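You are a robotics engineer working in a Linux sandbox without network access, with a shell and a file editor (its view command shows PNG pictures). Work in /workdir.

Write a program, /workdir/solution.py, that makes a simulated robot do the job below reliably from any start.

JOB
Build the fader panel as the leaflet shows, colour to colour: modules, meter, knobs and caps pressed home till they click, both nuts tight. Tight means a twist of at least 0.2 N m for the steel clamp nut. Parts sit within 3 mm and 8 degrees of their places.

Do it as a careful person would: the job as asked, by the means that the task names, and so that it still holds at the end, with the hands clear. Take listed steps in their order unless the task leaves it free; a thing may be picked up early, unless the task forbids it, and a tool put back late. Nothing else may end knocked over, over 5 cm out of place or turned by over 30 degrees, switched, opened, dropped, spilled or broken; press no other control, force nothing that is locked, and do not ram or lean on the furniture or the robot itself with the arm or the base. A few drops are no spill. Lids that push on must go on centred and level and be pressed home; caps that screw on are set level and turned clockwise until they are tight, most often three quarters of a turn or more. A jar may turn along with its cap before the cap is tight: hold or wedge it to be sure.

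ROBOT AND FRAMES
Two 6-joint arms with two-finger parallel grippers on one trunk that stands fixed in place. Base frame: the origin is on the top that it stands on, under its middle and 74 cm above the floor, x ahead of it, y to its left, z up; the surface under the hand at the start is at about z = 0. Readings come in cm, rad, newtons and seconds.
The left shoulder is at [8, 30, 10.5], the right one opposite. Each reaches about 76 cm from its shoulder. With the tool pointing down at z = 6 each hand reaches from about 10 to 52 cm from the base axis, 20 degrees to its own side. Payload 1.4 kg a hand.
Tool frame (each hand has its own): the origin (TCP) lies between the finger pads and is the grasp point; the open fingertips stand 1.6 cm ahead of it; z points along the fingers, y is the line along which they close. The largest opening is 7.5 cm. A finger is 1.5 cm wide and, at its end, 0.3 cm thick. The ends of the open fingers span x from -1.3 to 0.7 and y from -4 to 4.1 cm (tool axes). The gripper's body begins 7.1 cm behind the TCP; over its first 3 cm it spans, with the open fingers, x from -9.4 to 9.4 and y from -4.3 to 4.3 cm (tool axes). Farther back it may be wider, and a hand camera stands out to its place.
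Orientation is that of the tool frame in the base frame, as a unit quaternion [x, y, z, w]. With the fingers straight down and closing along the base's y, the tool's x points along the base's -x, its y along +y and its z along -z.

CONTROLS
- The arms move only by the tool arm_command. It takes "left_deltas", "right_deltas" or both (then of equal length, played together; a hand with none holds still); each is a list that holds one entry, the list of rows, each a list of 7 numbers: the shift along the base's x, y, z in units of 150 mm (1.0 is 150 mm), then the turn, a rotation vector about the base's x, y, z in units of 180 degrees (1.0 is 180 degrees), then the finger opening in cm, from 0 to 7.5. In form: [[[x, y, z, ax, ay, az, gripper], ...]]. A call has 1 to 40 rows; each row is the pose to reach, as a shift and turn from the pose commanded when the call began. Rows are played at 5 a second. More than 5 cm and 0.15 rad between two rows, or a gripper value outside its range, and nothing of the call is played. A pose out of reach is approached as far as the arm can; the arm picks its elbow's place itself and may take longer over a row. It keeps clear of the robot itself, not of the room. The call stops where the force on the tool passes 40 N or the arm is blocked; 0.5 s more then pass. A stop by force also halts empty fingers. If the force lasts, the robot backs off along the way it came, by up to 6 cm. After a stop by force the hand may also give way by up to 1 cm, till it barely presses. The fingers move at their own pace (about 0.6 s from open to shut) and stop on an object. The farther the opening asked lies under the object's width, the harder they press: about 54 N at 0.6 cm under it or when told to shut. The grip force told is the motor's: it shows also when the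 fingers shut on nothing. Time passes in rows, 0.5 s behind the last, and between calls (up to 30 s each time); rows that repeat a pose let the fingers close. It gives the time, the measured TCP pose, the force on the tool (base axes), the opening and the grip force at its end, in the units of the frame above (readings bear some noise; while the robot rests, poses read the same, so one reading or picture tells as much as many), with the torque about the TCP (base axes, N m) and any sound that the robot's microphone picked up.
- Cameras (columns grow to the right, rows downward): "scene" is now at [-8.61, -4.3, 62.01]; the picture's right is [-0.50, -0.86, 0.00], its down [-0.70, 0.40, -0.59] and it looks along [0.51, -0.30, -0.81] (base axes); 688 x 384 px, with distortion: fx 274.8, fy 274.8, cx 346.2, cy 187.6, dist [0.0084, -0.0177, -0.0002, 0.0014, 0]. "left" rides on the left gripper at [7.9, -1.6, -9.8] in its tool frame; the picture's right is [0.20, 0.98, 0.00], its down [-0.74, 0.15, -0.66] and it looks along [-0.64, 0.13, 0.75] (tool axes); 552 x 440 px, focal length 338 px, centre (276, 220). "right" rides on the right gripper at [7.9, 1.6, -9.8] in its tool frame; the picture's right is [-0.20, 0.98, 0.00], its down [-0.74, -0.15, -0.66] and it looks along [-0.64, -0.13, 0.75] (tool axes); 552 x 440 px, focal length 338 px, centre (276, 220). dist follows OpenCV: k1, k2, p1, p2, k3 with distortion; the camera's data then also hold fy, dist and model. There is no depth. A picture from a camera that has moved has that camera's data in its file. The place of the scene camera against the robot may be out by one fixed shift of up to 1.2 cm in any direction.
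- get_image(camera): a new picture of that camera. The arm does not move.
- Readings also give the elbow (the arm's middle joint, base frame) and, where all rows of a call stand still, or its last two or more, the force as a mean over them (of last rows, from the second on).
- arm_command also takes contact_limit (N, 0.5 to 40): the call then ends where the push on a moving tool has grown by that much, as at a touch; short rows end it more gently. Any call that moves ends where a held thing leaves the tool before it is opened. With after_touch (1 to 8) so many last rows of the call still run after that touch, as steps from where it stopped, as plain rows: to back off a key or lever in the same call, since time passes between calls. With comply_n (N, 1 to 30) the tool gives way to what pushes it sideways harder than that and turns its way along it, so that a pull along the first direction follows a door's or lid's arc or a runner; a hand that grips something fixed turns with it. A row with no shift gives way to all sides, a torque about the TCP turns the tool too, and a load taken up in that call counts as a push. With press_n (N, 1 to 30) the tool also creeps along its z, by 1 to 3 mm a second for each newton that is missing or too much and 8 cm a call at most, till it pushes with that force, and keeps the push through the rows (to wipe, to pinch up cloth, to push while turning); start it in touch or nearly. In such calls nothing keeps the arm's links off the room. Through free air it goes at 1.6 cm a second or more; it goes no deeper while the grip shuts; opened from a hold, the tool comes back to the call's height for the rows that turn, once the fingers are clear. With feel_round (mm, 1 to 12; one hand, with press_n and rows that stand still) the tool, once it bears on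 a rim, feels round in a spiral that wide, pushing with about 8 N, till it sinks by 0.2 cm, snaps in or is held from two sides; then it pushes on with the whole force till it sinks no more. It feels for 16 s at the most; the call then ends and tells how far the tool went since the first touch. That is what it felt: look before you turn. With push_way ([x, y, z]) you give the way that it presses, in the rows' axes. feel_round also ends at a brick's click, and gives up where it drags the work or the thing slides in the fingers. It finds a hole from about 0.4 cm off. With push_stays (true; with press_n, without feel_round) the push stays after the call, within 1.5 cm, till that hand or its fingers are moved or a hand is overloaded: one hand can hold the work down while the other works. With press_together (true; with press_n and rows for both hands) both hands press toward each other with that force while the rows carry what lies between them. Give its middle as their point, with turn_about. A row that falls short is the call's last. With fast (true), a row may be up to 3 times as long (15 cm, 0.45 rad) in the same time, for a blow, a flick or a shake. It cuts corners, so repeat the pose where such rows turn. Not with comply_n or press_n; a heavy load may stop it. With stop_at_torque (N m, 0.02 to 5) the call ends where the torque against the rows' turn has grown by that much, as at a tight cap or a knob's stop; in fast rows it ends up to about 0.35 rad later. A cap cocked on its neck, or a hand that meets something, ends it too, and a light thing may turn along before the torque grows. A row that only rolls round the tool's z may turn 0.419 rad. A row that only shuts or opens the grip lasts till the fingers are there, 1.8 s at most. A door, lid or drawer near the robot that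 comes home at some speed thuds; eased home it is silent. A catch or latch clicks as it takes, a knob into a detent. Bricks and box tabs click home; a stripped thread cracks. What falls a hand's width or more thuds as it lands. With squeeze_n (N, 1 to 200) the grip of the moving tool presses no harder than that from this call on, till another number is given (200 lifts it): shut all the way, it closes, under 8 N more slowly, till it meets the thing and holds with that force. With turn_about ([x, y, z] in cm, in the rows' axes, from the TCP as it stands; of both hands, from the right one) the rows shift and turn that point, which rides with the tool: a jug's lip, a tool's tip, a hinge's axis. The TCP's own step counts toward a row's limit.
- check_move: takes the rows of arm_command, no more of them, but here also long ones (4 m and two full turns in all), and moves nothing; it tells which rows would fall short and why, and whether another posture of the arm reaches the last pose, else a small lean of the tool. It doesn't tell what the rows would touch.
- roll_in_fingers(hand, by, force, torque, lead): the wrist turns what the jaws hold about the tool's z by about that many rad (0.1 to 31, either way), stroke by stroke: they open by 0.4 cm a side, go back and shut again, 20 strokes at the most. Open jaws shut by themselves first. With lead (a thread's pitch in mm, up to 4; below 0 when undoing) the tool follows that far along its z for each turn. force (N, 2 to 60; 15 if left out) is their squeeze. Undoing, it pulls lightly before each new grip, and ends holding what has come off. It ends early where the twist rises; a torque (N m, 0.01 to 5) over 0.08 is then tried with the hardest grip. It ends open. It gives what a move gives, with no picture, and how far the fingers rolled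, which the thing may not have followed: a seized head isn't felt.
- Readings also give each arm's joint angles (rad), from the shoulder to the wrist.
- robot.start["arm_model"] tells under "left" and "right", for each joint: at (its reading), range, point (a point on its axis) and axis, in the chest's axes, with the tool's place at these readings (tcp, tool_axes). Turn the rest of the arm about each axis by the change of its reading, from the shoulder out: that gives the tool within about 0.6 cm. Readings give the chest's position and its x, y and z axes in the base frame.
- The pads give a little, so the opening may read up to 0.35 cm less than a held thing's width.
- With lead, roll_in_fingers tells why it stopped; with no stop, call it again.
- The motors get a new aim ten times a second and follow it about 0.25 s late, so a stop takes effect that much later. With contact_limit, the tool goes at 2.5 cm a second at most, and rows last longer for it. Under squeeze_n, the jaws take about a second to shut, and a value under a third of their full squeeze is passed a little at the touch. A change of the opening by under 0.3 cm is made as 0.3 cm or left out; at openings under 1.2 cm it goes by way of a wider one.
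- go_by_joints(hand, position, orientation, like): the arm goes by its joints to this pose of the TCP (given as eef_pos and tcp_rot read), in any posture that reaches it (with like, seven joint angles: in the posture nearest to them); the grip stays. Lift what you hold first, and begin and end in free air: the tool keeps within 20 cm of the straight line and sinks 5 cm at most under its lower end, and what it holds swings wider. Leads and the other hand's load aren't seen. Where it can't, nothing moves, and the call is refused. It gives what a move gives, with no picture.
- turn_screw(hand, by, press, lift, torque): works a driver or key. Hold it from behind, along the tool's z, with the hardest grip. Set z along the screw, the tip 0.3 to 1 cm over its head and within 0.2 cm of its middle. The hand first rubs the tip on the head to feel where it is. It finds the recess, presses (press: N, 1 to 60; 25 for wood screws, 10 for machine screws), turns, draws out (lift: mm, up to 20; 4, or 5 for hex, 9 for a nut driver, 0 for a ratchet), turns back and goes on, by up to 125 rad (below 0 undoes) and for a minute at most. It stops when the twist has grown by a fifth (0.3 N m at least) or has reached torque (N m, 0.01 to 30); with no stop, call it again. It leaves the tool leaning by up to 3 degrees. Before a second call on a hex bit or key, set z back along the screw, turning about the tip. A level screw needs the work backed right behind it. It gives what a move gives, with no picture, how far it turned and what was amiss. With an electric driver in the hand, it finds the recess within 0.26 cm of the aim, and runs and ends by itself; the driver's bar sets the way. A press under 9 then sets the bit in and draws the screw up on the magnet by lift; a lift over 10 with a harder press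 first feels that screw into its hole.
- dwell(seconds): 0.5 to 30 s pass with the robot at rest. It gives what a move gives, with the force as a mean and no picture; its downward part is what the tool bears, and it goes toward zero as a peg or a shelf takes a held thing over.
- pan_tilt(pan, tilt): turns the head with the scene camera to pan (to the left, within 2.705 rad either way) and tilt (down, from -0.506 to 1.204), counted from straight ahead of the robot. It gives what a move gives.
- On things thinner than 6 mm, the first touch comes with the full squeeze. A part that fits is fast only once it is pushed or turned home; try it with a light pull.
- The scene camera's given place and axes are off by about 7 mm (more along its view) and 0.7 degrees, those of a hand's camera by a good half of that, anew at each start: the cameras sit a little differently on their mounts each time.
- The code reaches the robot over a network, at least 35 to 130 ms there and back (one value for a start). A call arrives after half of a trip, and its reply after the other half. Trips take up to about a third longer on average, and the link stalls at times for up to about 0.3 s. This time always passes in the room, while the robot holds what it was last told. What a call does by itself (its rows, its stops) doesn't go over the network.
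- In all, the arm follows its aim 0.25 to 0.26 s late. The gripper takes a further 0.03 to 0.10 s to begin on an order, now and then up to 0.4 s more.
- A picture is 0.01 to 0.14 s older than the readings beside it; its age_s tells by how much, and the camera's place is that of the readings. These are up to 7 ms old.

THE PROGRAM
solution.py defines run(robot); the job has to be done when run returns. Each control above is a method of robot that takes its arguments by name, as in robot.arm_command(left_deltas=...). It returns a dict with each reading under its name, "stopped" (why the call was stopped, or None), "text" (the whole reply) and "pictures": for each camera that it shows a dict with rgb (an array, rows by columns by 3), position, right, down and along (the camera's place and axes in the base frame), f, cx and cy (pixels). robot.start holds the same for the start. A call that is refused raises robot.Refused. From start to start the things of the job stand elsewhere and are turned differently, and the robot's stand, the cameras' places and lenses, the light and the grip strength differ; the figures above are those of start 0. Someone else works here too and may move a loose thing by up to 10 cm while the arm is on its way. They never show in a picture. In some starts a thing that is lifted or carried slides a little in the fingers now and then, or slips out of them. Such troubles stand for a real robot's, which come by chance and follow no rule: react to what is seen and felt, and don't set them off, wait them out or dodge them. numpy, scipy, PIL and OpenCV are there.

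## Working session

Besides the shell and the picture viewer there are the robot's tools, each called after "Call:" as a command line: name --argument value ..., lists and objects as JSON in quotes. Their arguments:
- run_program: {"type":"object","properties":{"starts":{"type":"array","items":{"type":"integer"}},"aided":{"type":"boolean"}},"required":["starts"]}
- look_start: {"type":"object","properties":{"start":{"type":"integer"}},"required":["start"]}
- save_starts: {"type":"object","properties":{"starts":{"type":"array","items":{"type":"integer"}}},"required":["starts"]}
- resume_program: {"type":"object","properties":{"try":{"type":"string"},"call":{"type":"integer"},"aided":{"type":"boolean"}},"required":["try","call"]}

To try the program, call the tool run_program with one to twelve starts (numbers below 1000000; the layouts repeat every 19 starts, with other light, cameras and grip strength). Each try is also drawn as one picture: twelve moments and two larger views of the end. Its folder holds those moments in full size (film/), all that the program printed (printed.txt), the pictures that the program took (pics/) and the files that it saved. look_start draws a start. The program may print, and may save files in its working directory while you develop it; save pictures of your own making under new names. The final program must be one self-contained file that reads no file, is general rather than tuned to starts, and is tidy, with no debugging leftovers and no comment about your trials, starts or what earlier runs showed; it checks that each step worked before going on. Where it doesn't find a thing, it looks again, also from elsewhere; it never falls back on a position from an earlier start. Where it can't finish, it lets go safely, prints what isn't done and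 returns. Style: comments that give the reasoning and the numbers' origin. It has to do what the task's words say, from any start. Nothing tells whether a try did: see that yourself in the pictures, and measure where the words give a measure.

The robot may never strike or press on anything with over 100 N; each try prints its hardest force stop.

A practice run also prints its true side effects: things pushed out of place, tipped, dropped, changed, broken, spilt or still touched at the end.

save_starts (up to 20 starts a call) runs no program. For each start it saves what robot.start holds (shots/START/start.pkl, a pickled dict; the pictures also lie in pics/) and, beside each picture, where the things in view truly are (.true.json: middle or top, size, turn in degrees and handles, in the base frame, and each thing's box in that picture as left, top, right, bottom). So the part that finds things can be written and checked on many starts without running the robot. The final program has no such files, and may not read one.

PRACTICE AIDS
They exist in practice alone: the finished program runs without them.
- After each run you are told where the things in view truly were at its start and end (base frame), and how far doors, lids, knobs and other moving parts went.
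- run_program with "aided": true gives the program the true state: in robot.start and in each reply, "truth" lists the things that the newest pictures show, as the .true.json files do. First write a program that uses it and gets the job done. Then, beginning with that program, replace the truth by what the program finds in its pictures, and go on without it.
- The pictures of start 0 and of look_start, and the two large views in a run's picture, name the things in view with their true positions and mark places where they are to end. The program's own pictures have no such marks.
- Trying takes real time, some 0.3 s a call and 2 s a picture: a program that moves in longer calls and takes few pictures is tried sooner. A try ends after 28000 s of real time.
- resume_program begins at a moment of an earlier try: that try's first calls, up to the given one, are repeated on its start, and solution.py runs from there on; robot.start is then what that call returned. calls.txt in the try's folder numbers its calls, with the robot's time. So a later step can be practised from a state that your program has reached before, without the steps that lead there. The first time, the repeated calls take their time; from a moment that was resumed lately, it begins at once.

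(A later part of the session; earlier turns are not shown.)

```bash
cd /workdir; ls; wc -l src/*
```

```text
built.py
dev
pics
runs
shots
solution.py
src
start0
view
     11 src/HEAD.txt
      0 src/__pycache__
    108 src/a_geometry.py
    387 src/b_vision.py
    253 src/c_models.py
    389 src/d_arm.py
    208 src/e_space.py
    661 src/f_find.py
    284 src/g_grasp.py
    432 src/h_look.py
    135 src/i_hands.py
    358 src/j_job.py
   3226 total
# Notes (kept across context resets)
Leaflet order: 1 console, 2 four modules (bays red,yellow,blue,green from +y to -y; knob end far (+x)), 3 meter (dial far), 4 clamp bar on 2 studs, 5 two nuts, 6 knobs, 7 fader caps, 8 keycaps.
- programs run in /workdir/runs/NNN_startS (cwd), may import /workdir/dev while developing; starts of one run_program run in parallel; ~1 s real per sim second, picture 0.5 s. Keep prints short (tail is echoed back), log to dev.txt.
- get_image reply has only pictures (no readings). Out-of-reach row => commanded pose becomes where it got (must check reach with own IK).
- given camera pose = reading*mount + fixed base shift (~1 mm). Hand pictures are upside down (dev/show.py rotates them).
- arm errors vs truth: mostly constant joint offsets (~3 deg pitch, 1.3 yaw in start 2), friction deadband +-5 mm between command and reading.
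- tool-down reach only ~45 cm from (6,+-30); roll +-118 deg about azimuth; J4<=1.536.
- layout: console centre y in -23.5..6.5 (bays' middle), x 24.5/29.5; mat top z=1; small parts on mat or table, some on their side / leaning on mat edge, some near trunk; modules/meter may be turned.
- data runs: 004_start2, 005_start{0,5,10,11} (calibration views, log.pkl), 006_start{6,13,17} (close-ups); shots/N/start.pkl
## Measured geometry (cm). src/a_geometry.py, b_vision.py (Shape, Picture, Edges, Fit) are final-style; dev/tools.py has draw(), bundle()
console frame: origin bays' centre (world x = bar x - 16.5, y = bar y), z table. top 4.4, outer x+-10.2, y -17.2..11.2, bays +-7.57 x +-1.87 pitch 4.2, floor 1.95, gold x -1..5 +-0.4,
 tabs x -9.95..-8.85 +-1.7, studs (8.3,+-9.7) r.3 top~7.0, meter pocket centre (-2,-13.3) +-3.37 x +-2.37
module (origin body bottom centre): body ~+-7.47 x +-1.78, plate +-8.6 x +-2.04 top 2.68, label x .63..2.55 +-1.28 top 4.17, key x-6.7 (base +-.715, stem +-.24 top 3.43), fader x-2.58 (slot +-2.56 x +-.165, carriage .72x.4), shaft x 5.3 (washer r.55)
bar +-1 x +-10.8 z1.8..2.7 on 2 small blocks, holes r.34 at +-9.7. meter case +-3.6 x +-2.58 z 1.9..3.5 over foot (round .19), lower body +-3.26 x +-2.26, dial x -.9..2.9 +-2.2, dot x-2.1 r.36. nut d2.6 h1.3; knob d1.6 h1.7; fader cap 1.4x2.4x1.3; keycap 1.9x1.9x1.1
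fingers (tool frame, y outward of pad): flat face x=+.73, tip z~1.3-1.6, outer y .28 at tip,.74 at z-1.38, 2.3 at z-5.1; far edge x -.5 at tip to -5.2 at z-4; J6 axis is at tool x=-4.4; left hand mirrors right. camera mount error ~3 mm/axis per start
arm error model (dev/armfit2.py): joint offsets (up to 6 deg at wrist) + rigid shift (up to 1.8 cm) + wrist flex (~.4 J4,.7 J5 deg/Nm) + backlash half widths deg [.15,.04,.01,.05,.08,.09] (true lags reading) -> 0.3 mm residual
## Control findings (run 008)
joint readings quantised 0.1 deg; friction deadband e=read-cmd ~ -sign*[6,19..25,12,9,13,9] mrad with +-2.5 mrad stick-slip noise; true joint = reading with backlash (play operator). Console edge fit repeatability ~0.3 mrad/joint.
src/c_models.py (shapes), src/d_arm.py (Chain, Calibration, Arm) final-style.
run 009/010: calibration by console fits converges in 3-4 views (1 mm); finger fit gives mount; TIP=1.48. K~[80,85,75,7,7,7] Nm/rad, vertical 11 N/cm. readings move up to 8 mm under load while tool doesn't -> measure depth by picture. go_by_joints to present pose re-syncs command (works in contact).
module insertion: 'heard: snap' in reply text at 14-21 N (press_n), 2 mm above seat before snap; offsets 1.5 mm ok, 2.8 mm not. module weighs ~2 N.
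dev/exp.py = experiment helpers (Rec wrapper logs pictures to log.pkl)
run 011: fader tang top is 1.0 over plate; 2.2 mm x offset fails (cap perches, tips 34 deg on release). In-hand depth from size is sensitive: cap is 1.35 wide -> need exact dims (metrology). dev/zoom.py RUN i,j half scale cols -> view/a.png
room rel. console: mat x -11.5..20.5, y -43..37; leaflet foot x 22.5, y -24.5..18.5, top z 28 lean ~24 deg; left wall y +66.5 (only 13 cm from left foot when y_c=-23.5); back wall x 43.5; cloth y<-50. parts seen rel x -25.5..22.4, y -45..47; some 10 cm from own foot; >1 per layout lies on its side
left arm: J1,J6 sign -1 (heading=-q1); right arm +1: use chain.sign
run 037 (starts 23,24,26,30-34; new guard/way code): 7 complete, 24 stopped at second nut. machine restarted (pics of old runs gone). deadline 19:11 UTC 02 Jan
037 analysis: start24 = dropped nut probably upside down, taken as upright, slid to the bar, 'lost'. J4 falls short at stretched poses when FOOT shift points outward (true joints = readings + offsets + J^+ shift; true J4 hits 1.57; runs 038/039). guard also has the OTHER arm's foot. lying fader 10 cm from foot needs yaw-skewed picks
run 040 (resume 037_start24 452; pics of upside-down nut, dev/t_nut*.py): collar clearly visible. leaflet stands 4.3 cm further -y in layout 5 -> measure it. dev/ed.py = sub/between helpers; dev/src_037 = sources before these fixes
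after 040: nut model two-sided + tell_way_up + slide check; find_leaflet; guard has other foot/arm; Chain.overbend; last-resort picks (aside .7, skews)
run 041: upside-down nut flipped OK in two regrasps, but on-side nut had doubt ~0.4 (forgotten again and again)
after 041: lying nut allowed doubt .65; stale leads dropped. dev/src_042 = sources of batch 042
run 042 (35,36,37,19,21,27,43,42): 6 complete; 35 (yellow knob at 47.9,10.2 by leaflet), 19 (nut) stopped
042 analysis: (a) phantom yellow knob at y=-84 preferred forever -> bound things to bench, forget unconfirmed; (b) leaning / on-rim nuts badly recognised (L0, L16 start with a leaning nut) ; (c) dropped module rolled 45 deg not found; (d) set_down None when fingertips stick out below part. dev/t_crop.py RUN x,y,z a b
after 042: traces/agreement weighted by visibility; tumbled (CEM); weigh_nut (multi-view lean search); clutter leads; seek_at_home; find split; shunned; set_down drop. dev/t_replay.py RUN a b [kind colour]
run 043 = stub batch (38,54,39,40,41,44,45,46), sources dev/src_043; blocks are fixed sticks at console (16.6, 4 / -8)
run 043 (38,54,39,40,41,44,45,46): 7 complete; 44: slipped knob lay beside the cloth inside my too big cloth box -> tight CLOTH, TABLE bounds. natural drops 0.3/start, 25% of them fatal
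dev/stress.py + dev/stub_stress.py (copy to solution.py; run AIDED on old start numbers): every part is dropped once in mid-carry, nuts not screwed. run 044 = first stress batch
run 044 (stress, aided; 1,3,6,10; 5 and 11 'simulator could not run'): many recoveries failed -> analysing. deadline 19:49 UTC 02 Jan
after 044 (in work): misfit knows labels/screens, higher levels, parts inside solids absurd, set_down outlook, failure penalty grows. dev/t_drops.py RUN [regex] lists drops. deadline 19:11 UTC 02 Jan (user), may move
run 045 = normal stub batch (47-53,55), sources dev/src_045; dev/t_reg.py SRC RUN = recognition regression; t_p46/47 planner cases
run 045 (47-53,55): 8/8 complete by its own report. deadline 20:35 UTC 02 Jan
after 045: last glide leg slow, draw_out (unheard click)
Load.see also follows last hold. run 046 = big-part stress (dev/stress_big.py), aided
run 046: modules 32/32 recovered, bar 7/8, meter only 4/8
after 046: console solids lacked the meter pocket -> fixed (meter in pocket now found)
run 047 = BUILT file (dev/built_047.py) on 56-63; dev/lint.py FILE = unused names/long lines
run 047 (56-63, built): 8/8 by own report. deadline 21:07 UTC
047 verified by pictures (dev/ends.py RUN; dev/strip.py RUN a b; pic numbers = call + up to 69). dev/t_mc.py: planner on random places 798/800 (fails: knob 10 cm from foot by the board edge, console x=25)
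run 048 = same built file on 64-71
run 048 (64-71, built_047): 7/8; 65 failed: nut dropped, then 10x 'no view of that place'
run 047 (56-63) 8/8, 048 (64-71) 7/8 with dev/built_047.py. 65: nut beside the board's left edge (44.5,34.5) seen twice, not accepted; then "no view of that place" forever. run 049 = stub rerun of 65 (completed)
after 049: weigh_nut rejects coloured candidates, lower bar beside the console once the bar is in; levels() not under console; approach survives 'no view', drops unsure things. dev/t_nutfp*.py. run 050 = stub batch 72-83 (dev/src_050)
run 050 (72-83, stub): 11/12. 81: red knob missed grip, rolled to (10.5,-29.8) by the right foot, no way. 74: 3 force stops (52 N) at red fader (7.9,18). 83: fingers not on nut oncewc: src/__pycache__: Is a directory
```

```bash
cd /workdir; cat src/d_arm.py src/e_space.py
```

```text
from c_models import *
from base import say  # DEV

# ---------------------------------------------------------------------------
# An arm: where it truly is, and how to get it to a pose in spite of friction.
# ---------------------------------------------------------------------------

OPEN = 7.5
TIP = 1.48  # the fingertips' place along the tool's z, from touching the console


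class Chain:
    """The arm's joints, from robot.start["arm_model"]."""

    MOVING = [0, 1, 3, 4, 5, 6]  # the third of the seven readings is a dummy

    def __init__(self, start, hand):
        model = start["arm_model"][hand]
        chest = pose(start["chest position"], np.array(start["chest axes"]).T)
        self.at, self.range = (np.array(model[k])[self.MOVING] for k in ("at", "range"))
        self.points = apply(chest, np.array(model["point"])[self.MOVING])
        self.axes = unit(np.array(model["axis"])[self.MOVING] @ chest[:3, :3].T)
        axes = Rotation.from_matrix(np.array(model["tool_axes"]).T).as_matrix()
        self.tool = chest @ pose(model["tcp"], axes)
        # With these readings the upper arm stands upright and the rest points along +x.
        self.square = np.array([0, 0, np.pi / 2, 0, np.pi / 2, 0])
        tool, axes, points = self.frames(self.square)
        self.sign = np.sign([axes[0, 2], axes[1, 1], axes[2, 1], axes[3, 1], axes[4, 2], axes[5, 0]])
        self.foot = points[0]
        wrist = np.array([points[4, 0], points[0, 1], points[5, 2]])
        self.wrist_in_tool = apply(inverse(tool), wrist)
        self.tool_axes = tool[:3, :3]
        # The arm's plane as complex numbers: outward + 1j * upward.
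        plane = [complex(p[0] - self.foot[0], p[2]) for p in (*points[1:4], wrist)]
        self.shoulder, self.links = plane[0], np.diff(plane)

    def frames(self, q):
        """The tool's pose, and each joint's axis and a point on it; q may be an array of readings."""
        R, t = np.eye(3), np.zeros(3)
        axes, points = np.empty((2, 6, *np.shape(q)[:-1], 3))
        for j, angle in enumerate((np.asarray(q) - self.at).T):
            axes[j], points[j] = R @ self.axes[j], R @ self.points[j] + t
            R = R @ rotation(np.multiply.outer(angle, self.axes[j]))
            t = points[j] - R @ self.points[j]
        return pose(t, R) @ self.tool, axes, points

    def forward(self, q):
        return self.frames(q)[0]

    def jacobian(self, q, point=None):
        """Shift of a point (the TCP if none is given) and turn, per rad of each joint."""
        T, axes, points = self.frames(q)
        return np.r_[np.cross(axes, (T[:3, 3] if point is None else point) - points).T, axes.T]

    def solve(self, T):
        """Joint angles (elbow up) for a tool pose or an array of them; NaN where the arm is too short."""
        x, y, z = np.moveaxis(T[..., :3, :3] @ self.wrist_in_tool + T[..., :3, 3] - self.foot * (1, 1, 0), -1, 0)
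        heading = np.arctan2(y, x)
        R = np.moveaxis(T[..., :3, :3] @ self.tool_axes.T, (-2, -1), (0, 1))
        out = np.cos(heading) * R[0] + np.sin(heading) * R[1]
        across = np.cos(heading) * R[1] - np.sin(heading) * R[0]
        pitch = np.arctan2(-R[2, 0], out[0])
        swing = np.arcsin(np.clip(across[0], -1, 1))
        roll = np.arctan2(-across[2], across[1])
        upper, fore, hand = self.links
        span = np.hypot(x, y) + 1j * z - self.shoulder - hand * np.exp(-1j * pitch)
        bend = (abs(span) ** 2 - abs(upper) ** 2 - abs(fore) ** 2) / (2 * abs(upper) * abs(fore))
        elbow = np.arccos(np.clip(bend, -1, 1)) + np.angle(fore / upper)
        lift = np.angle((upper + fore * np.exp(-1j * elbow)) / span)
        angles = np.stack([heading, lift, elbow, wrap(pitch - lift - elbow), swing, roll], axis=-1)
        return np.where(np.abs(bend)[..., None] < 1, self.square + self.sign * angles, np.nan)

    def leeway(self, q):
        """How near (rad) the joints come to their ends; below 0 where they can't get there."""
        return np.nan_to_num(np.minimum(q - self.range[:, 0], self.range[:, 1] - q).min(axis=-1), nan=-1)

    def overbend(self, q):
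        """How far (rad) the wrist may fall short of these readings. With the elbow nearly straight,
        a centimetre of error in the arm's place brings it to its stop up to 0.2 rad early."""
        return np.maximum(q[..., 3] - self.range[3, 1] + 0.3 * np.maximum(1.25 - q[..., 2], 0), 0)

    def within(self, q, margin):
        return np.clip(q, self.range[:, 0] + margin, self.range[:, 1] - margin)

    def weight_torque(self, q):
        """Rough torque (N m) of the arm's own weight on each joint; it only scales the sag."""
        T, axes, p = self.frames(q)
        centres = np.array([(p[1] + p[2]) / 2, (p[2] + p[3]) / 2, p[3], p[4], apply(T, -11 * EZ)])
        weights = np.triu(np.tile([13.7, 9.8, 4.4, 3.9, 8.8], (6, 1)), -1)
        levers = weights @ centres - weights.sum(1)[:, None] * p
        return (axes[:, 1] * levers[:, 0] - axes[:, 0] * levers[:, 1]) / 100


class Calibration:
    """What lies between the joint readings and the true poses of tool and camera.

    A state is (readings, the side of its backlash that each joint is on).
    """

    ZERO, FOOT, SAG, LASH, MOUNT = (slice(k, k + 6) for k in range(0, 30, 6))
    # Usual values and their spread. The task gives 2 to 6 degrees for the tool and about
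    # 4 mm for the camera; sag (rad per N m) and backlash are from pictures of the console.
    USUAL = np.r_[np.zeros(12), np.array([0, 0, 0, 0.4, 0.7, 0]) * DEG,
                  np.array([0.15, 0.04, 0.02, 0.05, 0.08, 0.09]) * DEG, np.zeros(6)]
    SPREAD = np.r_[np.array([1.5, 1.5, 1.5, 2.5, 2.5, 2.5]) * DEG, 1.3, 1.3, 0.6, np.array([0.25, 0.25, 0.8]) * DEG,
                   np.array([0.001, 0.05, 0.08, 0.3, 0.3, 0.1]) * DEG, np.full(6, 0.05 * DEG),
                   np.full(3, 0.3), np.full(3, 0.3 * DEG)]
    # The right camera in its tool frame; the left one is its mirror image.
    RIGHT_MOUNT = small_pose(np.array([7.87, 1.623, -9.853, -0.5154, -0.6319, 1.6895]))

    def __init__(self, chain, hand):
        self.chain = chain
        self.design = self.RIGHT_MOUNT
        if hand == "left":
            self.design = np.diag([1, -1, 1, 1]) @ self.design @ np.diag([-1, 1, 1, 1])
        self.value, self.covariance = self.USUAL.copy(), np.diag(self.SPREAD ** 2)
        self.sightings = []
        self.drift = np.eye(4)  # what the last picture showed beyond the model; it holds only near there

    @property
    def mount(self):
        return self.design @ small_pose(self.value[self.MOUNT])

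    def slack(self, q, side):
        """True joint angles less their readings."""
        v = self.value
        return v[self.ZERO] + v[self.SAG] * self.chain.weight_torque(q) - v[self.LASH] * side

    @property
    def base(self):
        return self.drift @ small_pose(self.value[self.FOOT])

    def tool(self, q, side=0.0):
        return self.base @ self.chain.forward(q + self.slack(q, side))

    def rough_readings(self, poses):
        """The joint readings for many poses at once, the sag left out."""
        return self.chain.solve(inverse(self.base) @ poses) - self.value[self.ZERO]

    def readings(self, T):
        """The joint readings with which the tool truly is at T, or None."""
        q = self.rough_readings(T)
        return None if np.isnan(q[0]) else q - self.value[self.SAG] * self.chain.weight_torque(q)

    def expect(self, state, place):
        """A thing's pose in the camera, its change with each parameter, and its scatter.

        A state of None stands for a thing that is at that place in the tool's frame.
        """
        if state is None:
            J = np.c_[np.zeros((6, 24)), -np.eye(6)]
            return inverse(self.mount) @ place, J, spread(inverse(self.mount), 0.06, 0.25 * DEG)
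        q, side = state
        back = inverse(self.tool(q, side) @ self.mount)
        joints = -adjoint(back @ self.base) @ self.chain.jacobian(q + self.slack(q, side), np.zeros(3))
        J = np.c_[joints, -adjoint(back), joints * self.chain.weight_torque(q), -joints * side, -np.eye(6)]
        # The readings come in steps of 0.1 degrees.
        scatter = joints @ joints.T * (0.06 * DEG) ** 2 + spread(np.eye(4), 0.02, 0.03 * DEG)
        return back @ place, J, scatter

    def prior(self, state, place):
        T, J, scatter = self.expect(state, place)
        return T, J @ self.covariance @ J.T + scatter

    def learn(self, state, place, fit):
        """Adds a sighting of a thing whose place is known, and solves for all of them anew."""
        self.sightings.append((state, place, fit.T, np.linalg.inv(fit.information + 1e-3 * np.eye(6))))
        del self.sightings[12:-40]
        for _ in range(3 if len(self.sightings) < 8 else 1):
            H, g = np.diag(self.SPREAD ** -2), (self.USUAL - self.value) / self.SPREAD ** 2
            for state, place, seen, blur in self.sightings:
                T, J, scatter = self.expect(state, place)
                miss, W = six_of(seen @ inverse(T)), np.linalg.inv(scatter + blur)
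                if seen is not fit.T:
                    W = W / max(1.0, miss @ W @ miss / 20)
                H, g = H + J.T @ W @ J, g + J.T @ W @ miss
            self.covariance = np.linalg.inv(H)
            self.value = self.value + self.covariance @ g


class Arm:
    """Drives one arm by its joints.

    A joint follows its command (aim) only when that leads it by more than its friction
    allows, so every move is commanded that much farther. The lead that each joint needs,
    backwards and forwards, is learnt from where the moves end.
    """

    DRAG = np.array([0.007, 0.016, 0.012, 0.009, 0.012, 0.009])  # rad, from step responses
    STIFFNESS = np.array([80, 85, 75, 7, 7, 7.0])  # N m per rad, from pressing on the console
    SLIP = 0.0025  # rad: scatter of the place where a joint sticks again
    STEP = np.array([4.6, 0.14])  # a row may go 5 cm and 0.15 rad
    SUBSETS = np.array(list(itertools.product((0, 1), repeat=6)), bool)[1:]

    def __init__(self, robot, hand):
        self.robot, self.hand = robot, hand
        self.chain = Chain(robot.start, hand)
        self.model = Calibration(self.chain, hand)
        self.q, self.side = self.joints_in(robot.start), np.zeros(6)
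        self.aim, self.aim_known = self.q.copy(), False
        self.leads = np.array([-self.DRAG, self.DRAG])
        self.grip, self.parked, self.load = OPEN, False, None
        self.clicks = 0
        self.read(robot.start)

    def joints_in(self, reply):
        return np.array(reply[self.hand + "_joint angles"])[Chain.MOVING]

    @property
    def lash(self):
        return np.maximum(self.model.value[Calibration.LASH], 2e-4)

    @property
    def state(self):
        return self.q.copy(), self.side.copy()

    @property
    def here(self):
        """The joint readings that stand for the present pose, backlash taken out."""
        return self.q - self.lash * self.side

    @property
    def tool(self):
        return self.model.tool(self.q, self.side)

    def moved_to(self, q):
        self.side = np.clip(self.side + (q - self.q) / self.lash, -1, 1)
        self.q = q

    def read(self, reply):
        self.reply = reply
        self.moved_to(self.joints_in(reply))
        self.opening = reply[self.hand + "_opening"]
        self.force = np.array(reply.get(self.hand + "_mean force", reply[self.hand + "_wrist_force"]))  # DEV
        self.clicks += any(word in str(reply.get("heard")) for word in ("snap", "click"))
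        return reply

    def relax(self):
        """Takes all push off the joints. It commands them outright, while rows only tell changes."""
        aim = self.chain.within(self.q + self.leads.mean(axis=0), 0.01)
        T = self.chain.forward(aim)
        try:
            self.read(self.robot.go_by_joints(hand=self.hand, position=T[:3, 3].tolist(),
                                              orientation=Rotation.from_matrix(T[:3, :3]).as_quat().tolist(),
                                              like=np.insert(aim, 2, 0.0).tolist()))
            self.aim, self.aim_known = aim, not self.reply["stopped"]
        except self.robot.Refused:
            # So near its own body, the arm has to leave by rows from the command that it has.
            pass

    def rows(self, aims):
        origin = self.chain.forward(self.aim)
        return {self.hand + "_deltas": [[np.r_[gap(origin, self.chain.forward(aim)) / np.repeat([15, np.pi], 3),
                                               self.grip].tolist() for aim in aims]]}

    def spaced(self, last, path, rows=1.0):
        """The path with points put in between, so that no step is longer than that many rows may be."""
        steps = []
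        for q in path:
            n, size = 0, 1.0
            while size >= 1:
                n = max(n + 1, int(n * size))
                between = [last + (q - last) * k / n for k in range(n + 1)]
                poses = [self.chain.forward(point) for point in between]
                size = max((np.linalg.norm(gap(A, B).reshape(2, 3), axis=1) / (rows * self.STEP)).max()
                           for A, B in zip(poses, poses[1:]))
            steps, last = steps + between[1:], q
        return steps

    def rest(self):
        """Waits until the arm has stopped swinging, which may take more than a second."""
        for _ in range(5):
            before = self.q
            self.read(self.robot.dwell(seconds=0.5))
            say('    rest', np.rint((self.q - before) * 1000)) if np.abs(self.q - before).max() > 0.015 else 0  # DEV
            if np.abs(self.q - before).max() < 0.008:
                return

    def command(self, aims, free=True, **options):
        """Plays joint commands as rows. free tells that the tool touches nothing at the end."""
        steps, before = self.spaced(self.aim, aims, 3 if options.get("fast") else 1), self.q
        for first in range(0, len(steps), 40):
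            part = steps[first:first + 40]
            reply = self.robot.arm_command(**self.rows(part), **options)
            if not reply["stopped"]:
                for aim in part[:-1]:
                    self.moved_to(np.clip(self.q, aim - self.leads[1], aim - self.leads[0]))
            self.aim = part[-1].copy()
            self.read(reply)
            # A stop or a row that falls short sets the command back to where the arm is.
            if reply["stopped"] or "out of reach" in reply["text"] or free and np.abs(self.aim - self.q).max() > 0.09:
                self.aim, self.aim_known = self.q.copy(), False
                return reply
        if free and np.abs(self.q - before).max() > 0.1:
            self.rest()
        if free and self.aim_known:
            lead = self.aim - self.q
            for way, sign in enumerate((-1, 1)):
                # A joint that slid shows its lead; one that should have shows that it needs more.
                shown = ((np.abs(self.q - before) > 0.003) & (sign * self.side > 0.5) & (sign * lead > 0)
< truncated lines 301-325 >
...n filter(len, legs):
            steps = [last] * 4 + self.spaced(last, leg, 0.95) + [leg[-1]] * 4
            rows, last = rows + [np.mean(steps[k:k + 5], axis=0) for k in range(len(steps) - 4)], leg[-1]
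        self.follow(rows)

    def reaches(self, T, margin=0.05):
        """The readings for a pose, if no joint comes nearer than margin to its end."""
        q = self.model.readings(T)
        return None if q is None or self.chain.leeway(q) < margin else q

    def line(self, goal, step, origin=None):
        """The readings along the straight line to a pose; None if it leaves the arm's reach."""
        origin = self.tool if origin is None else origin
        way = gap(origin, goal)
        n = int(max(np.linalg.norm(way[:3]) / step, np.linalg.norm(way[3:]) / 0.1)) + 1
        path = [self.reaches(nudged(origin, way * k / n), 0.015) for k in range(1, n + 1)]
        return None if any(q is None for q in path) else path

    def settle(self, goal, shift=0.1, twist=1.0 * DEG, point=np.zeros(3), tries=6):
        """Small corrections until a point of the tool is near its goal; both bounds may be per axis."""
        q = self.model.readings(goal)
        bounds = np.r_[np.broadcast_to(shift, 3), np.broadcast_to(twist, 3)]
        J = self.chain.jacobian(q, apply(self.chain.forward(q), point)) / bounds[:, None]
        for _ in range(tries):
            miss = J @ (q - self.here)
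            if miss @ miss < 1:
                return
            # Each joint that is moved adds its scatter, so only those move that are worth it.
            best, step = miss @ miss, None
            for joints in self.SUBSETS:
                A = J[:, joints]
                change = np.linalg.solve(A.T @ A + np.eye(joints.sum()) / 0.05 ** 2, A.T @ miss)
                cost = ((miss - A @ change) ** 2).sum() + (A ** 2).sum() * self.SLIP ** 2
                if cost < best and np.abs(change).min() > 0.0011:
                    best, step = cost, np.eye(6)[:, joints] @ change
            if step is None:
                return
            self.follow([self.here + step])

    def lowered(self, q, point, depth):
        """Readings with a point of the tool that much lower, by the shoulder alone.

        That joint is level with the work, and while the others stick they add no scatter.
        """
        return q + np.eye(6)[1] * depth / -self.chain.jacobian(q, apply(self.chain.forward(q), point))[2, 1]

    def pushing(self, q, point, force, twist=0.0):
        """The command with which a point of the tool, which is at the readings q, pushes down (N)
        and twists clockwise (N m)."""
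        J = self.chain.jacobian(q, apply(self.chain.forward(q), point))
        torque = -force * J[2] / 100 - twist * J[5]
        drag = np.clip(torque / self.STIFFNESS, -self.DRAG, self.DRAG)
        return self.chain.within(q + self.leads.mean(axis=0) + drag + torque / self.STIFFNESS, 0.01)

    def set_grip(self, opening, **options):
        self.grip = float(np.clip(opening, 0, OPEN))
        return self.command([self.aim], free=False, **options)

    def picture(self):
        picture = Picture(self.robot.get_image(camera=self.hand)["pictures"][self.hand], self.hand)
        picture.state = self.state
        picture.camera = self.tool @ self.model.mount
        back = inverse(self.model.mount)
        picture.blockers = [solid.moved(back) for solid in gripper_solids(self.opening)]
        return picture
from d_arm import *

# ---------------------------------------------------------------------------
# What is in the hand's way, and ways round it.
# ---------------------------------------------------------------------------

# Bounds of x and y in the console's frame: of the table as far as the arms reach, the parts board and the console.
TABLE = (-38.5, 30, -72, 65)
BOARD = (-11.6, 20.4, -43.2, 37.2)
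CONSOLE_TOP = (-10.5, 10.5, -17.5, 11.5)
CLOTH = np.array([(12.5, -69.5), (14, -62.5), (5.3, -51), (-3, -50.5), (-8, -52.5), (-8.5, -59.5), (-3, -69)])


def inside(bounds, points):
    x, y, _ = np.moveaxis(points, -1, 0)
    return (x > bounds[0]) & (x < bounds[1]) & (y > bounds[2]) & (y < bounds[3])


def post_solid(x, y, radius, z0, z1):
    angle = np.arange(8) * np.pi / 4
    return Solid([(x + 1.04 * radius * np.cos(a), y + 1.04 * radius * np.sin(a), z) for a in angle for z in (z0, z1)])


def room_solids(console, leaflet, base=np.eye(4)):
    """Table, board, leaflet, walls and a heap of cloth as the cameras show them round the console,
    the last three with a little to spare; then the robot's own mast and feet.
    leaflet holds the y bounds of that, in the console's frame."""
    lean = 28 * np.tan(20 * DEG)
    room = [box_solid((BOARD[0], BOARD[2], -5), (BOARD[1], BOARD[3], MAT)),
            Solid([(x, y, z) for y in leaflet for x, z in ((22.0, 0), (40, 0), (22.0 + lean, 28), (40, 28))]),
            box_solid((42, -100, 0), (60, 100, 90)), box_solid((-60, 65, 0), (60, 90, 90)),
            Solid([(*(share * corner + (1 - share) * CLOTH.mean(axis=0)), z)
                   for corner in CLOTH for share, z in ((1, 0), (1, 5), (0.75, 9))])]
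    robot = [post_solid(0, 0, radius, 0, top) for radius, top in ((5.5, 6), (3.8, 11), (2.8, 70))]
    for y in (30, -30):
        robot += [box_solid((2.5, y - 10.2, 0), (9.8, y + 10.2, 0.5)), post_solid(6.2, y, 3.8, 0, 13)]
    table = box_solid((-100, -150, -9), (150, 150, 0))
    return [table] + [s.moved(console) for s in room] + [s.moved(base) for s in robot]


@functools.lru_cache(maxsize=32)
def hand_points(opening):
    """Points on the hand (tool frame), and how much room to leave round each."""
    fingers = []
    for z in (TIP, 1.0, 0.5, 0.0, -0.7, -1.4, -2.5, -3.7, -5.0, -6.5):
        far = np.interp(z, (-6.5, -5.0, -3.7, TIP), (-9.2, -8.2, -5.3, -0.54))
        thick = np.interp(z, (-5.1, -1.4, TIP), (2.4, 0.74, 0.28))
        for share in np.linspace(0, 1, min(6, int((0.73 - far) / 0.7) + 2)):
            x, out = 0.73 + share * (far - 0.73), thick + share * (0.28 - thick)
            fingers += [(x, side * (opening / 2 + y), z) for side in (1, -1) for y in (0, out)]
    # The body's size is given for its first 3 cm; the wrist behind it is off the tool's axis.
    body = [(x, y, -7.1) for x in np.linspace(-9.4, 9.4, 9) for y in np.linspace(-4.3, 4.3, 5)]
    body += [(x, y, -11.5) for x in np.linspace(-9.4, 9.4, 5) for y in (-4.3, 0, 4.3)]
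    body += [(x, y, z) for x in (-8.4, -4.4, -0.4) for y in (-4, 0, 4) for z in (-16, -21)]
    return np.array(fingers + body), np.r_[np.zeros(len(fingers)), np.full(len(body), 0.3)]


# The robot keeps a hand off its own body, going by its readings. These spheres on the right hand
# (x, y, z, radius) and the capsules in guard_room match check_move's answers to about 0.5 cm.
FINGER_SPHERES = np.array([(0.3, 0.4, 2.6, 0), (-1.6, 0.5, 0.6, 0.8), (0.4, 0.3, 0.1, 1.2), (0.1, 1.1, -3.9, 1.7),
                           (-0.1, 1.9, -6.4, 1.7), (-2.7, 0.3, -1.7, 1.6), (-4.1, 0.5, -3.6, 2.0),
                           (-3.5, 2.6, -6.9, 1.1), (-6.9, 0.5, -6.3, 3.0)])  # y counts from the pad
HAND_SPHERES = np.array([(-11.2, 6.6, -10, 1.5), (-11.2, -6.6, -10, 1.5), (-0.3, 4, -8.1, 1.2), (-0.3, -4, -8.1, 1.2),
                         (-11.1, 1.8, -11.5, 1.7), (8.2, 2.1, -8, 1.6), (10.5, 1.4, -8.9, 0.2), (8.4, 1.8, -11.1, 2.3),
                         (3.9, 0.9, -13.2, 2.9), (-6, 0.6, -10.4, 4.2)])


def guard_room(chain, q, opening):
    """How far the hand is from where that guard stops it, at these readings or at each of many."""
    T, _, (foot, shoulder, elbow, *_) = chain.frames(np.nan_to_num(q))
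    finger = FINGER_SPHERES + (0, opening / 2, 0, 0)
    spheres = np.r_[finger, finger * (1, -1, 1, 1), HAND_SPHERES * (1, -np.sign(chain.foot[1]), 1, 1)]
    centres = np.moveaxis(spheres[:, :3] @ np.swapaxes(T[..., :3, :3], -1, -2) + T[..., None, :3, 3], -2, 0)
    foot, outward, up = foot * (1, 1, 0), unit((shoulder - foot) * (1, 1, 0)), unit(elbow - shoulder)
    other = chain.foot * (1, -1, 0)
    # (one end, the way to the other, radius): the mast and its drum; both feet; the other arm,
    # which is parked upright; this arm's shoulder and upper arm
    capsules = [(np.zeros(3), 70 * EZ, 0.3), (np.zeros(3), 4 * EZ, 4.6),
                *((at + (1.5, -8.3, z), 16.6 * EY, 1.7) for at in (foot, other) for z in (0.5, 2, 3.5, 5)),
                (other + 10.6 * EZ, 25 * EZ, 3.0),
                (foot + 10.6 * EZ - outward, 3 * outward, 4.1),
                (shoulder + 1.8 * up - 2.6 * np.cross(np.cross(EZ, outward), up), 24 * up, 4.8)]
    room = np.inf
    for end, along, radius in capsules:
        share = np.clip(((centres - end) * along).sum(-1) / (along * along).sum(-1), 0, 1)
        distance = np.linalg.norm(centres - end - share[..., None] * along, axis=-1)
        room = np.minimum(room, (distance.T - spheres[:, 3]).min(axis=-1) - radius)
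    return room


class Obstacles:
    """Solids gathered for quick tests of many points."""

    def __init__(self, solids):
        self.solids = list(solids)
        self.low = np.array([s.corners.min(axis=0) for s in self.solids])
        self.high = np.array([s.corners.max(axis=0) for s in self.solids])

    def clearance(self, points, pad=0.0, most=3.0):
        """The least distance of the points from the solids, or most if it is more than that."""
        near = ((self.low < points.max(axis=0) + most) & (self.high > points.min(axis=0) - most)).all(axis=1)
        solids = [s for s, is_near in zip(self.solids, near) if is_near]
        if not solids:
            return most
        planes = np.concatenate([s.planes for s in solids])
        first = np.cumsum([0] + [len(s.planes) for s in solids[:-1]])
        distance = np.maximum.reduceat(planes[:, :3] @ points.T + planes[:, 3:], first)
        return min(most, float((distance - pad).min()))

    def room(self, arm, q, opening, load=np.zeros((0, 3))):
        """The clearance of hand, load (points in the tool's frame), elbow and forearm at these readings."""
        points, pad = hand_points(round(opening, 1))
        joints = apply(arm.model.base, arm.chain.frames(q)[2][2:4])
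        forearm = joints[0] + np.linspace(0, 1, 4)[:, None] * (joints[1] - joints[0])
        return min(self.clearance(apply(arm.model.tool(q), np.r_[points, load]), np.r_[pad, np.zeros(len(load))]),
                   self.clearance(forearm, 4.5, 8.0), guard_room(arm.chain, q, opening))

    def admit(self, T, opening, margin):
        """Whether the hand fits in at T, also if it is off sideways by margin."""
        points, pad = hand_points(round(opening, 1))
        points = apply(T, points) + margin * np.array([EX, EY, -EX, -EY])[:, None]
        return self.clearance(points.reshape(-1, 3), np.tile(pad, 4), 0.5) > 0.1


def arm_solids(arm):
    """An arm as boxes, for the other one to keep away from and to know what it hides."""
    joints = arm.chain.frames(arm.q)[2]
    cube = np.array(list(itertools.product((-4, 4), repeat=3)))
    ends = [joints[1], joints[2], joints[3], apply(arm.tool, (-4.4, 0, -14))]
    links = [Solid(np.r_[a + cube, b + cube]) for a, b in zip(ends, ends[1:])]
    return links + [Solid(apply(arm.tool, hand_points(round(arm.opening, 1))[0])[::3])]


def raised(arm, q, height, way=EZ):
    """Readings with the TCP moved that far up, or along another way. The fingers lean outward
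    as far as is needed to keep the wrist off its end and the elbow from stretching."""
    T = shifted(arm.model.tool(q), height * way)
    outward = unit((T[:3, 3] - arm.chain.foot) * (1, 1, 0))
    poses = pose(T[:3, 3], rotation(np.outer(np.arange(0, 50, 0.5) * DEG, np.cross(outward, EZ))) @ T[:3, :3])
    readings = np.nan_to_num(arm.model.rough_readings(poses))
    good = ((readings[:, 3] < arm.chain.range[3, 1] - 0.05) & (readings[:, 2] > min(q[2] - 0.02, 0.5))
            & (arm.chain.overbend(readings) < arm.chain.overbend(q) + 0.01) & (np.abs(readings - q).max(axis=1) < 0.7))
    return arm.chain.within(arm.model.readings(poses[np.argmax(good)]), 0.04) if good.any() else q


SLANTS = EZ + rotation(np.outer(np.arange(8) * np.pi / 4, EZ))[:, 0]


def way_out(arm, q, room):
    """Readings that lead up from q in steps of 2 cm, at a slant where that gives more room."""
    path = [q]
    for _ in range(6):
        def merit(step):
            return -np.inf if step is path[-1] else min(room(step), 2.5)

        step = raised(arm, path[-1], 2)
        if merit(step) < 2.2:
            slanted = max((raised(arm, path[-1], 2, way) for way in SLANTS), key=merit)
            step = slanted if merit(slanted) > merit(step) + 0.3 else step
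        path.append(step)
    return path


def plan_way(arm, goal, opening, solids, shunned, least=0):
    """Three paths of readings that lead to the goal (readings): up, across by the joints, and down.

    The fingers end with that opening. The way across also keeps out of the shunned solids.
    Up and down are at least that many steps long. None if no free way is found.
    """
    near, everything = Obstacles(solids), Obstacles(solids + shunned)
    load = arm.load.points if arm.load else np.zeros((0, 3))

    def room(q):
        return everything.room(arm, q, max(arm.opening, opening), load)

    def free(a, b, margin):
        n = int(np.abs(b - a) @ (45, 35, 30, 22, 22, 14) / 2.5) + 1
        order = np.argsort(np.abs(np.arange(n + 1) - n / 2))
        return all(room(a + (b - a) * k / n) >= margin for k in order)

    rise = way_out(arm, arm.here, lambda q: near.room(arm, q, arm.opening, load))
    fall = way_out(arm, goal, lambda q: near.room(arm, q, arm.opening if arm.load else opening, load))
    rooms, random = [[room(q) for q in path] for path in (rise, fall)], np.random.default_rng(least)
    for margin in (2.0, 1.0, 0.3):
        for up, down in sorted(itertools.product(range(least, 7), repeat=2), key=sum):
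            if min(rooms[0][up], rooms[1][down]) < margin:
                continue
            start, end = rise[up], fall[down]
            vias = [arm.chain.within((start + end) / 2 + random.normal(size=6) * (0.3, 0.3, 0.3, 0.2, 0.2, 0.6), 0.05)
                    for _ in range(30 if min(up, down) >= 3 and abs(up - down) in (0, 3) else 0)]
            across = [end] if free(start, end, margin) else next(
                ([via, via, end] for via in vias if free(start, via, margin) and free(via, end, margin)), None)
            if across:
                return rise[1:up + 1], across, fall[:down][::-1]
    return None


DOWN = np.diag([-1.0, 1.0, -1.0])  # the tool's axes with the fingers down and the camera looking along +x


def tool_pose(position, yaw=0.0, tilt=0.0):
    """Fingers down, the camera looking towards yaw; a tilt swings the fingertips that way."""
    return pose(position, rotation(yaw * EZ) @ rotation(-tilt * EY) @ DOWN)


def turned(R, count):
    """A rotation, turned about the vertical in count equal steps."""
    return rotation(np.outer(np.arange(count) * 2 * np.pi / count, EZ)) @ R
```

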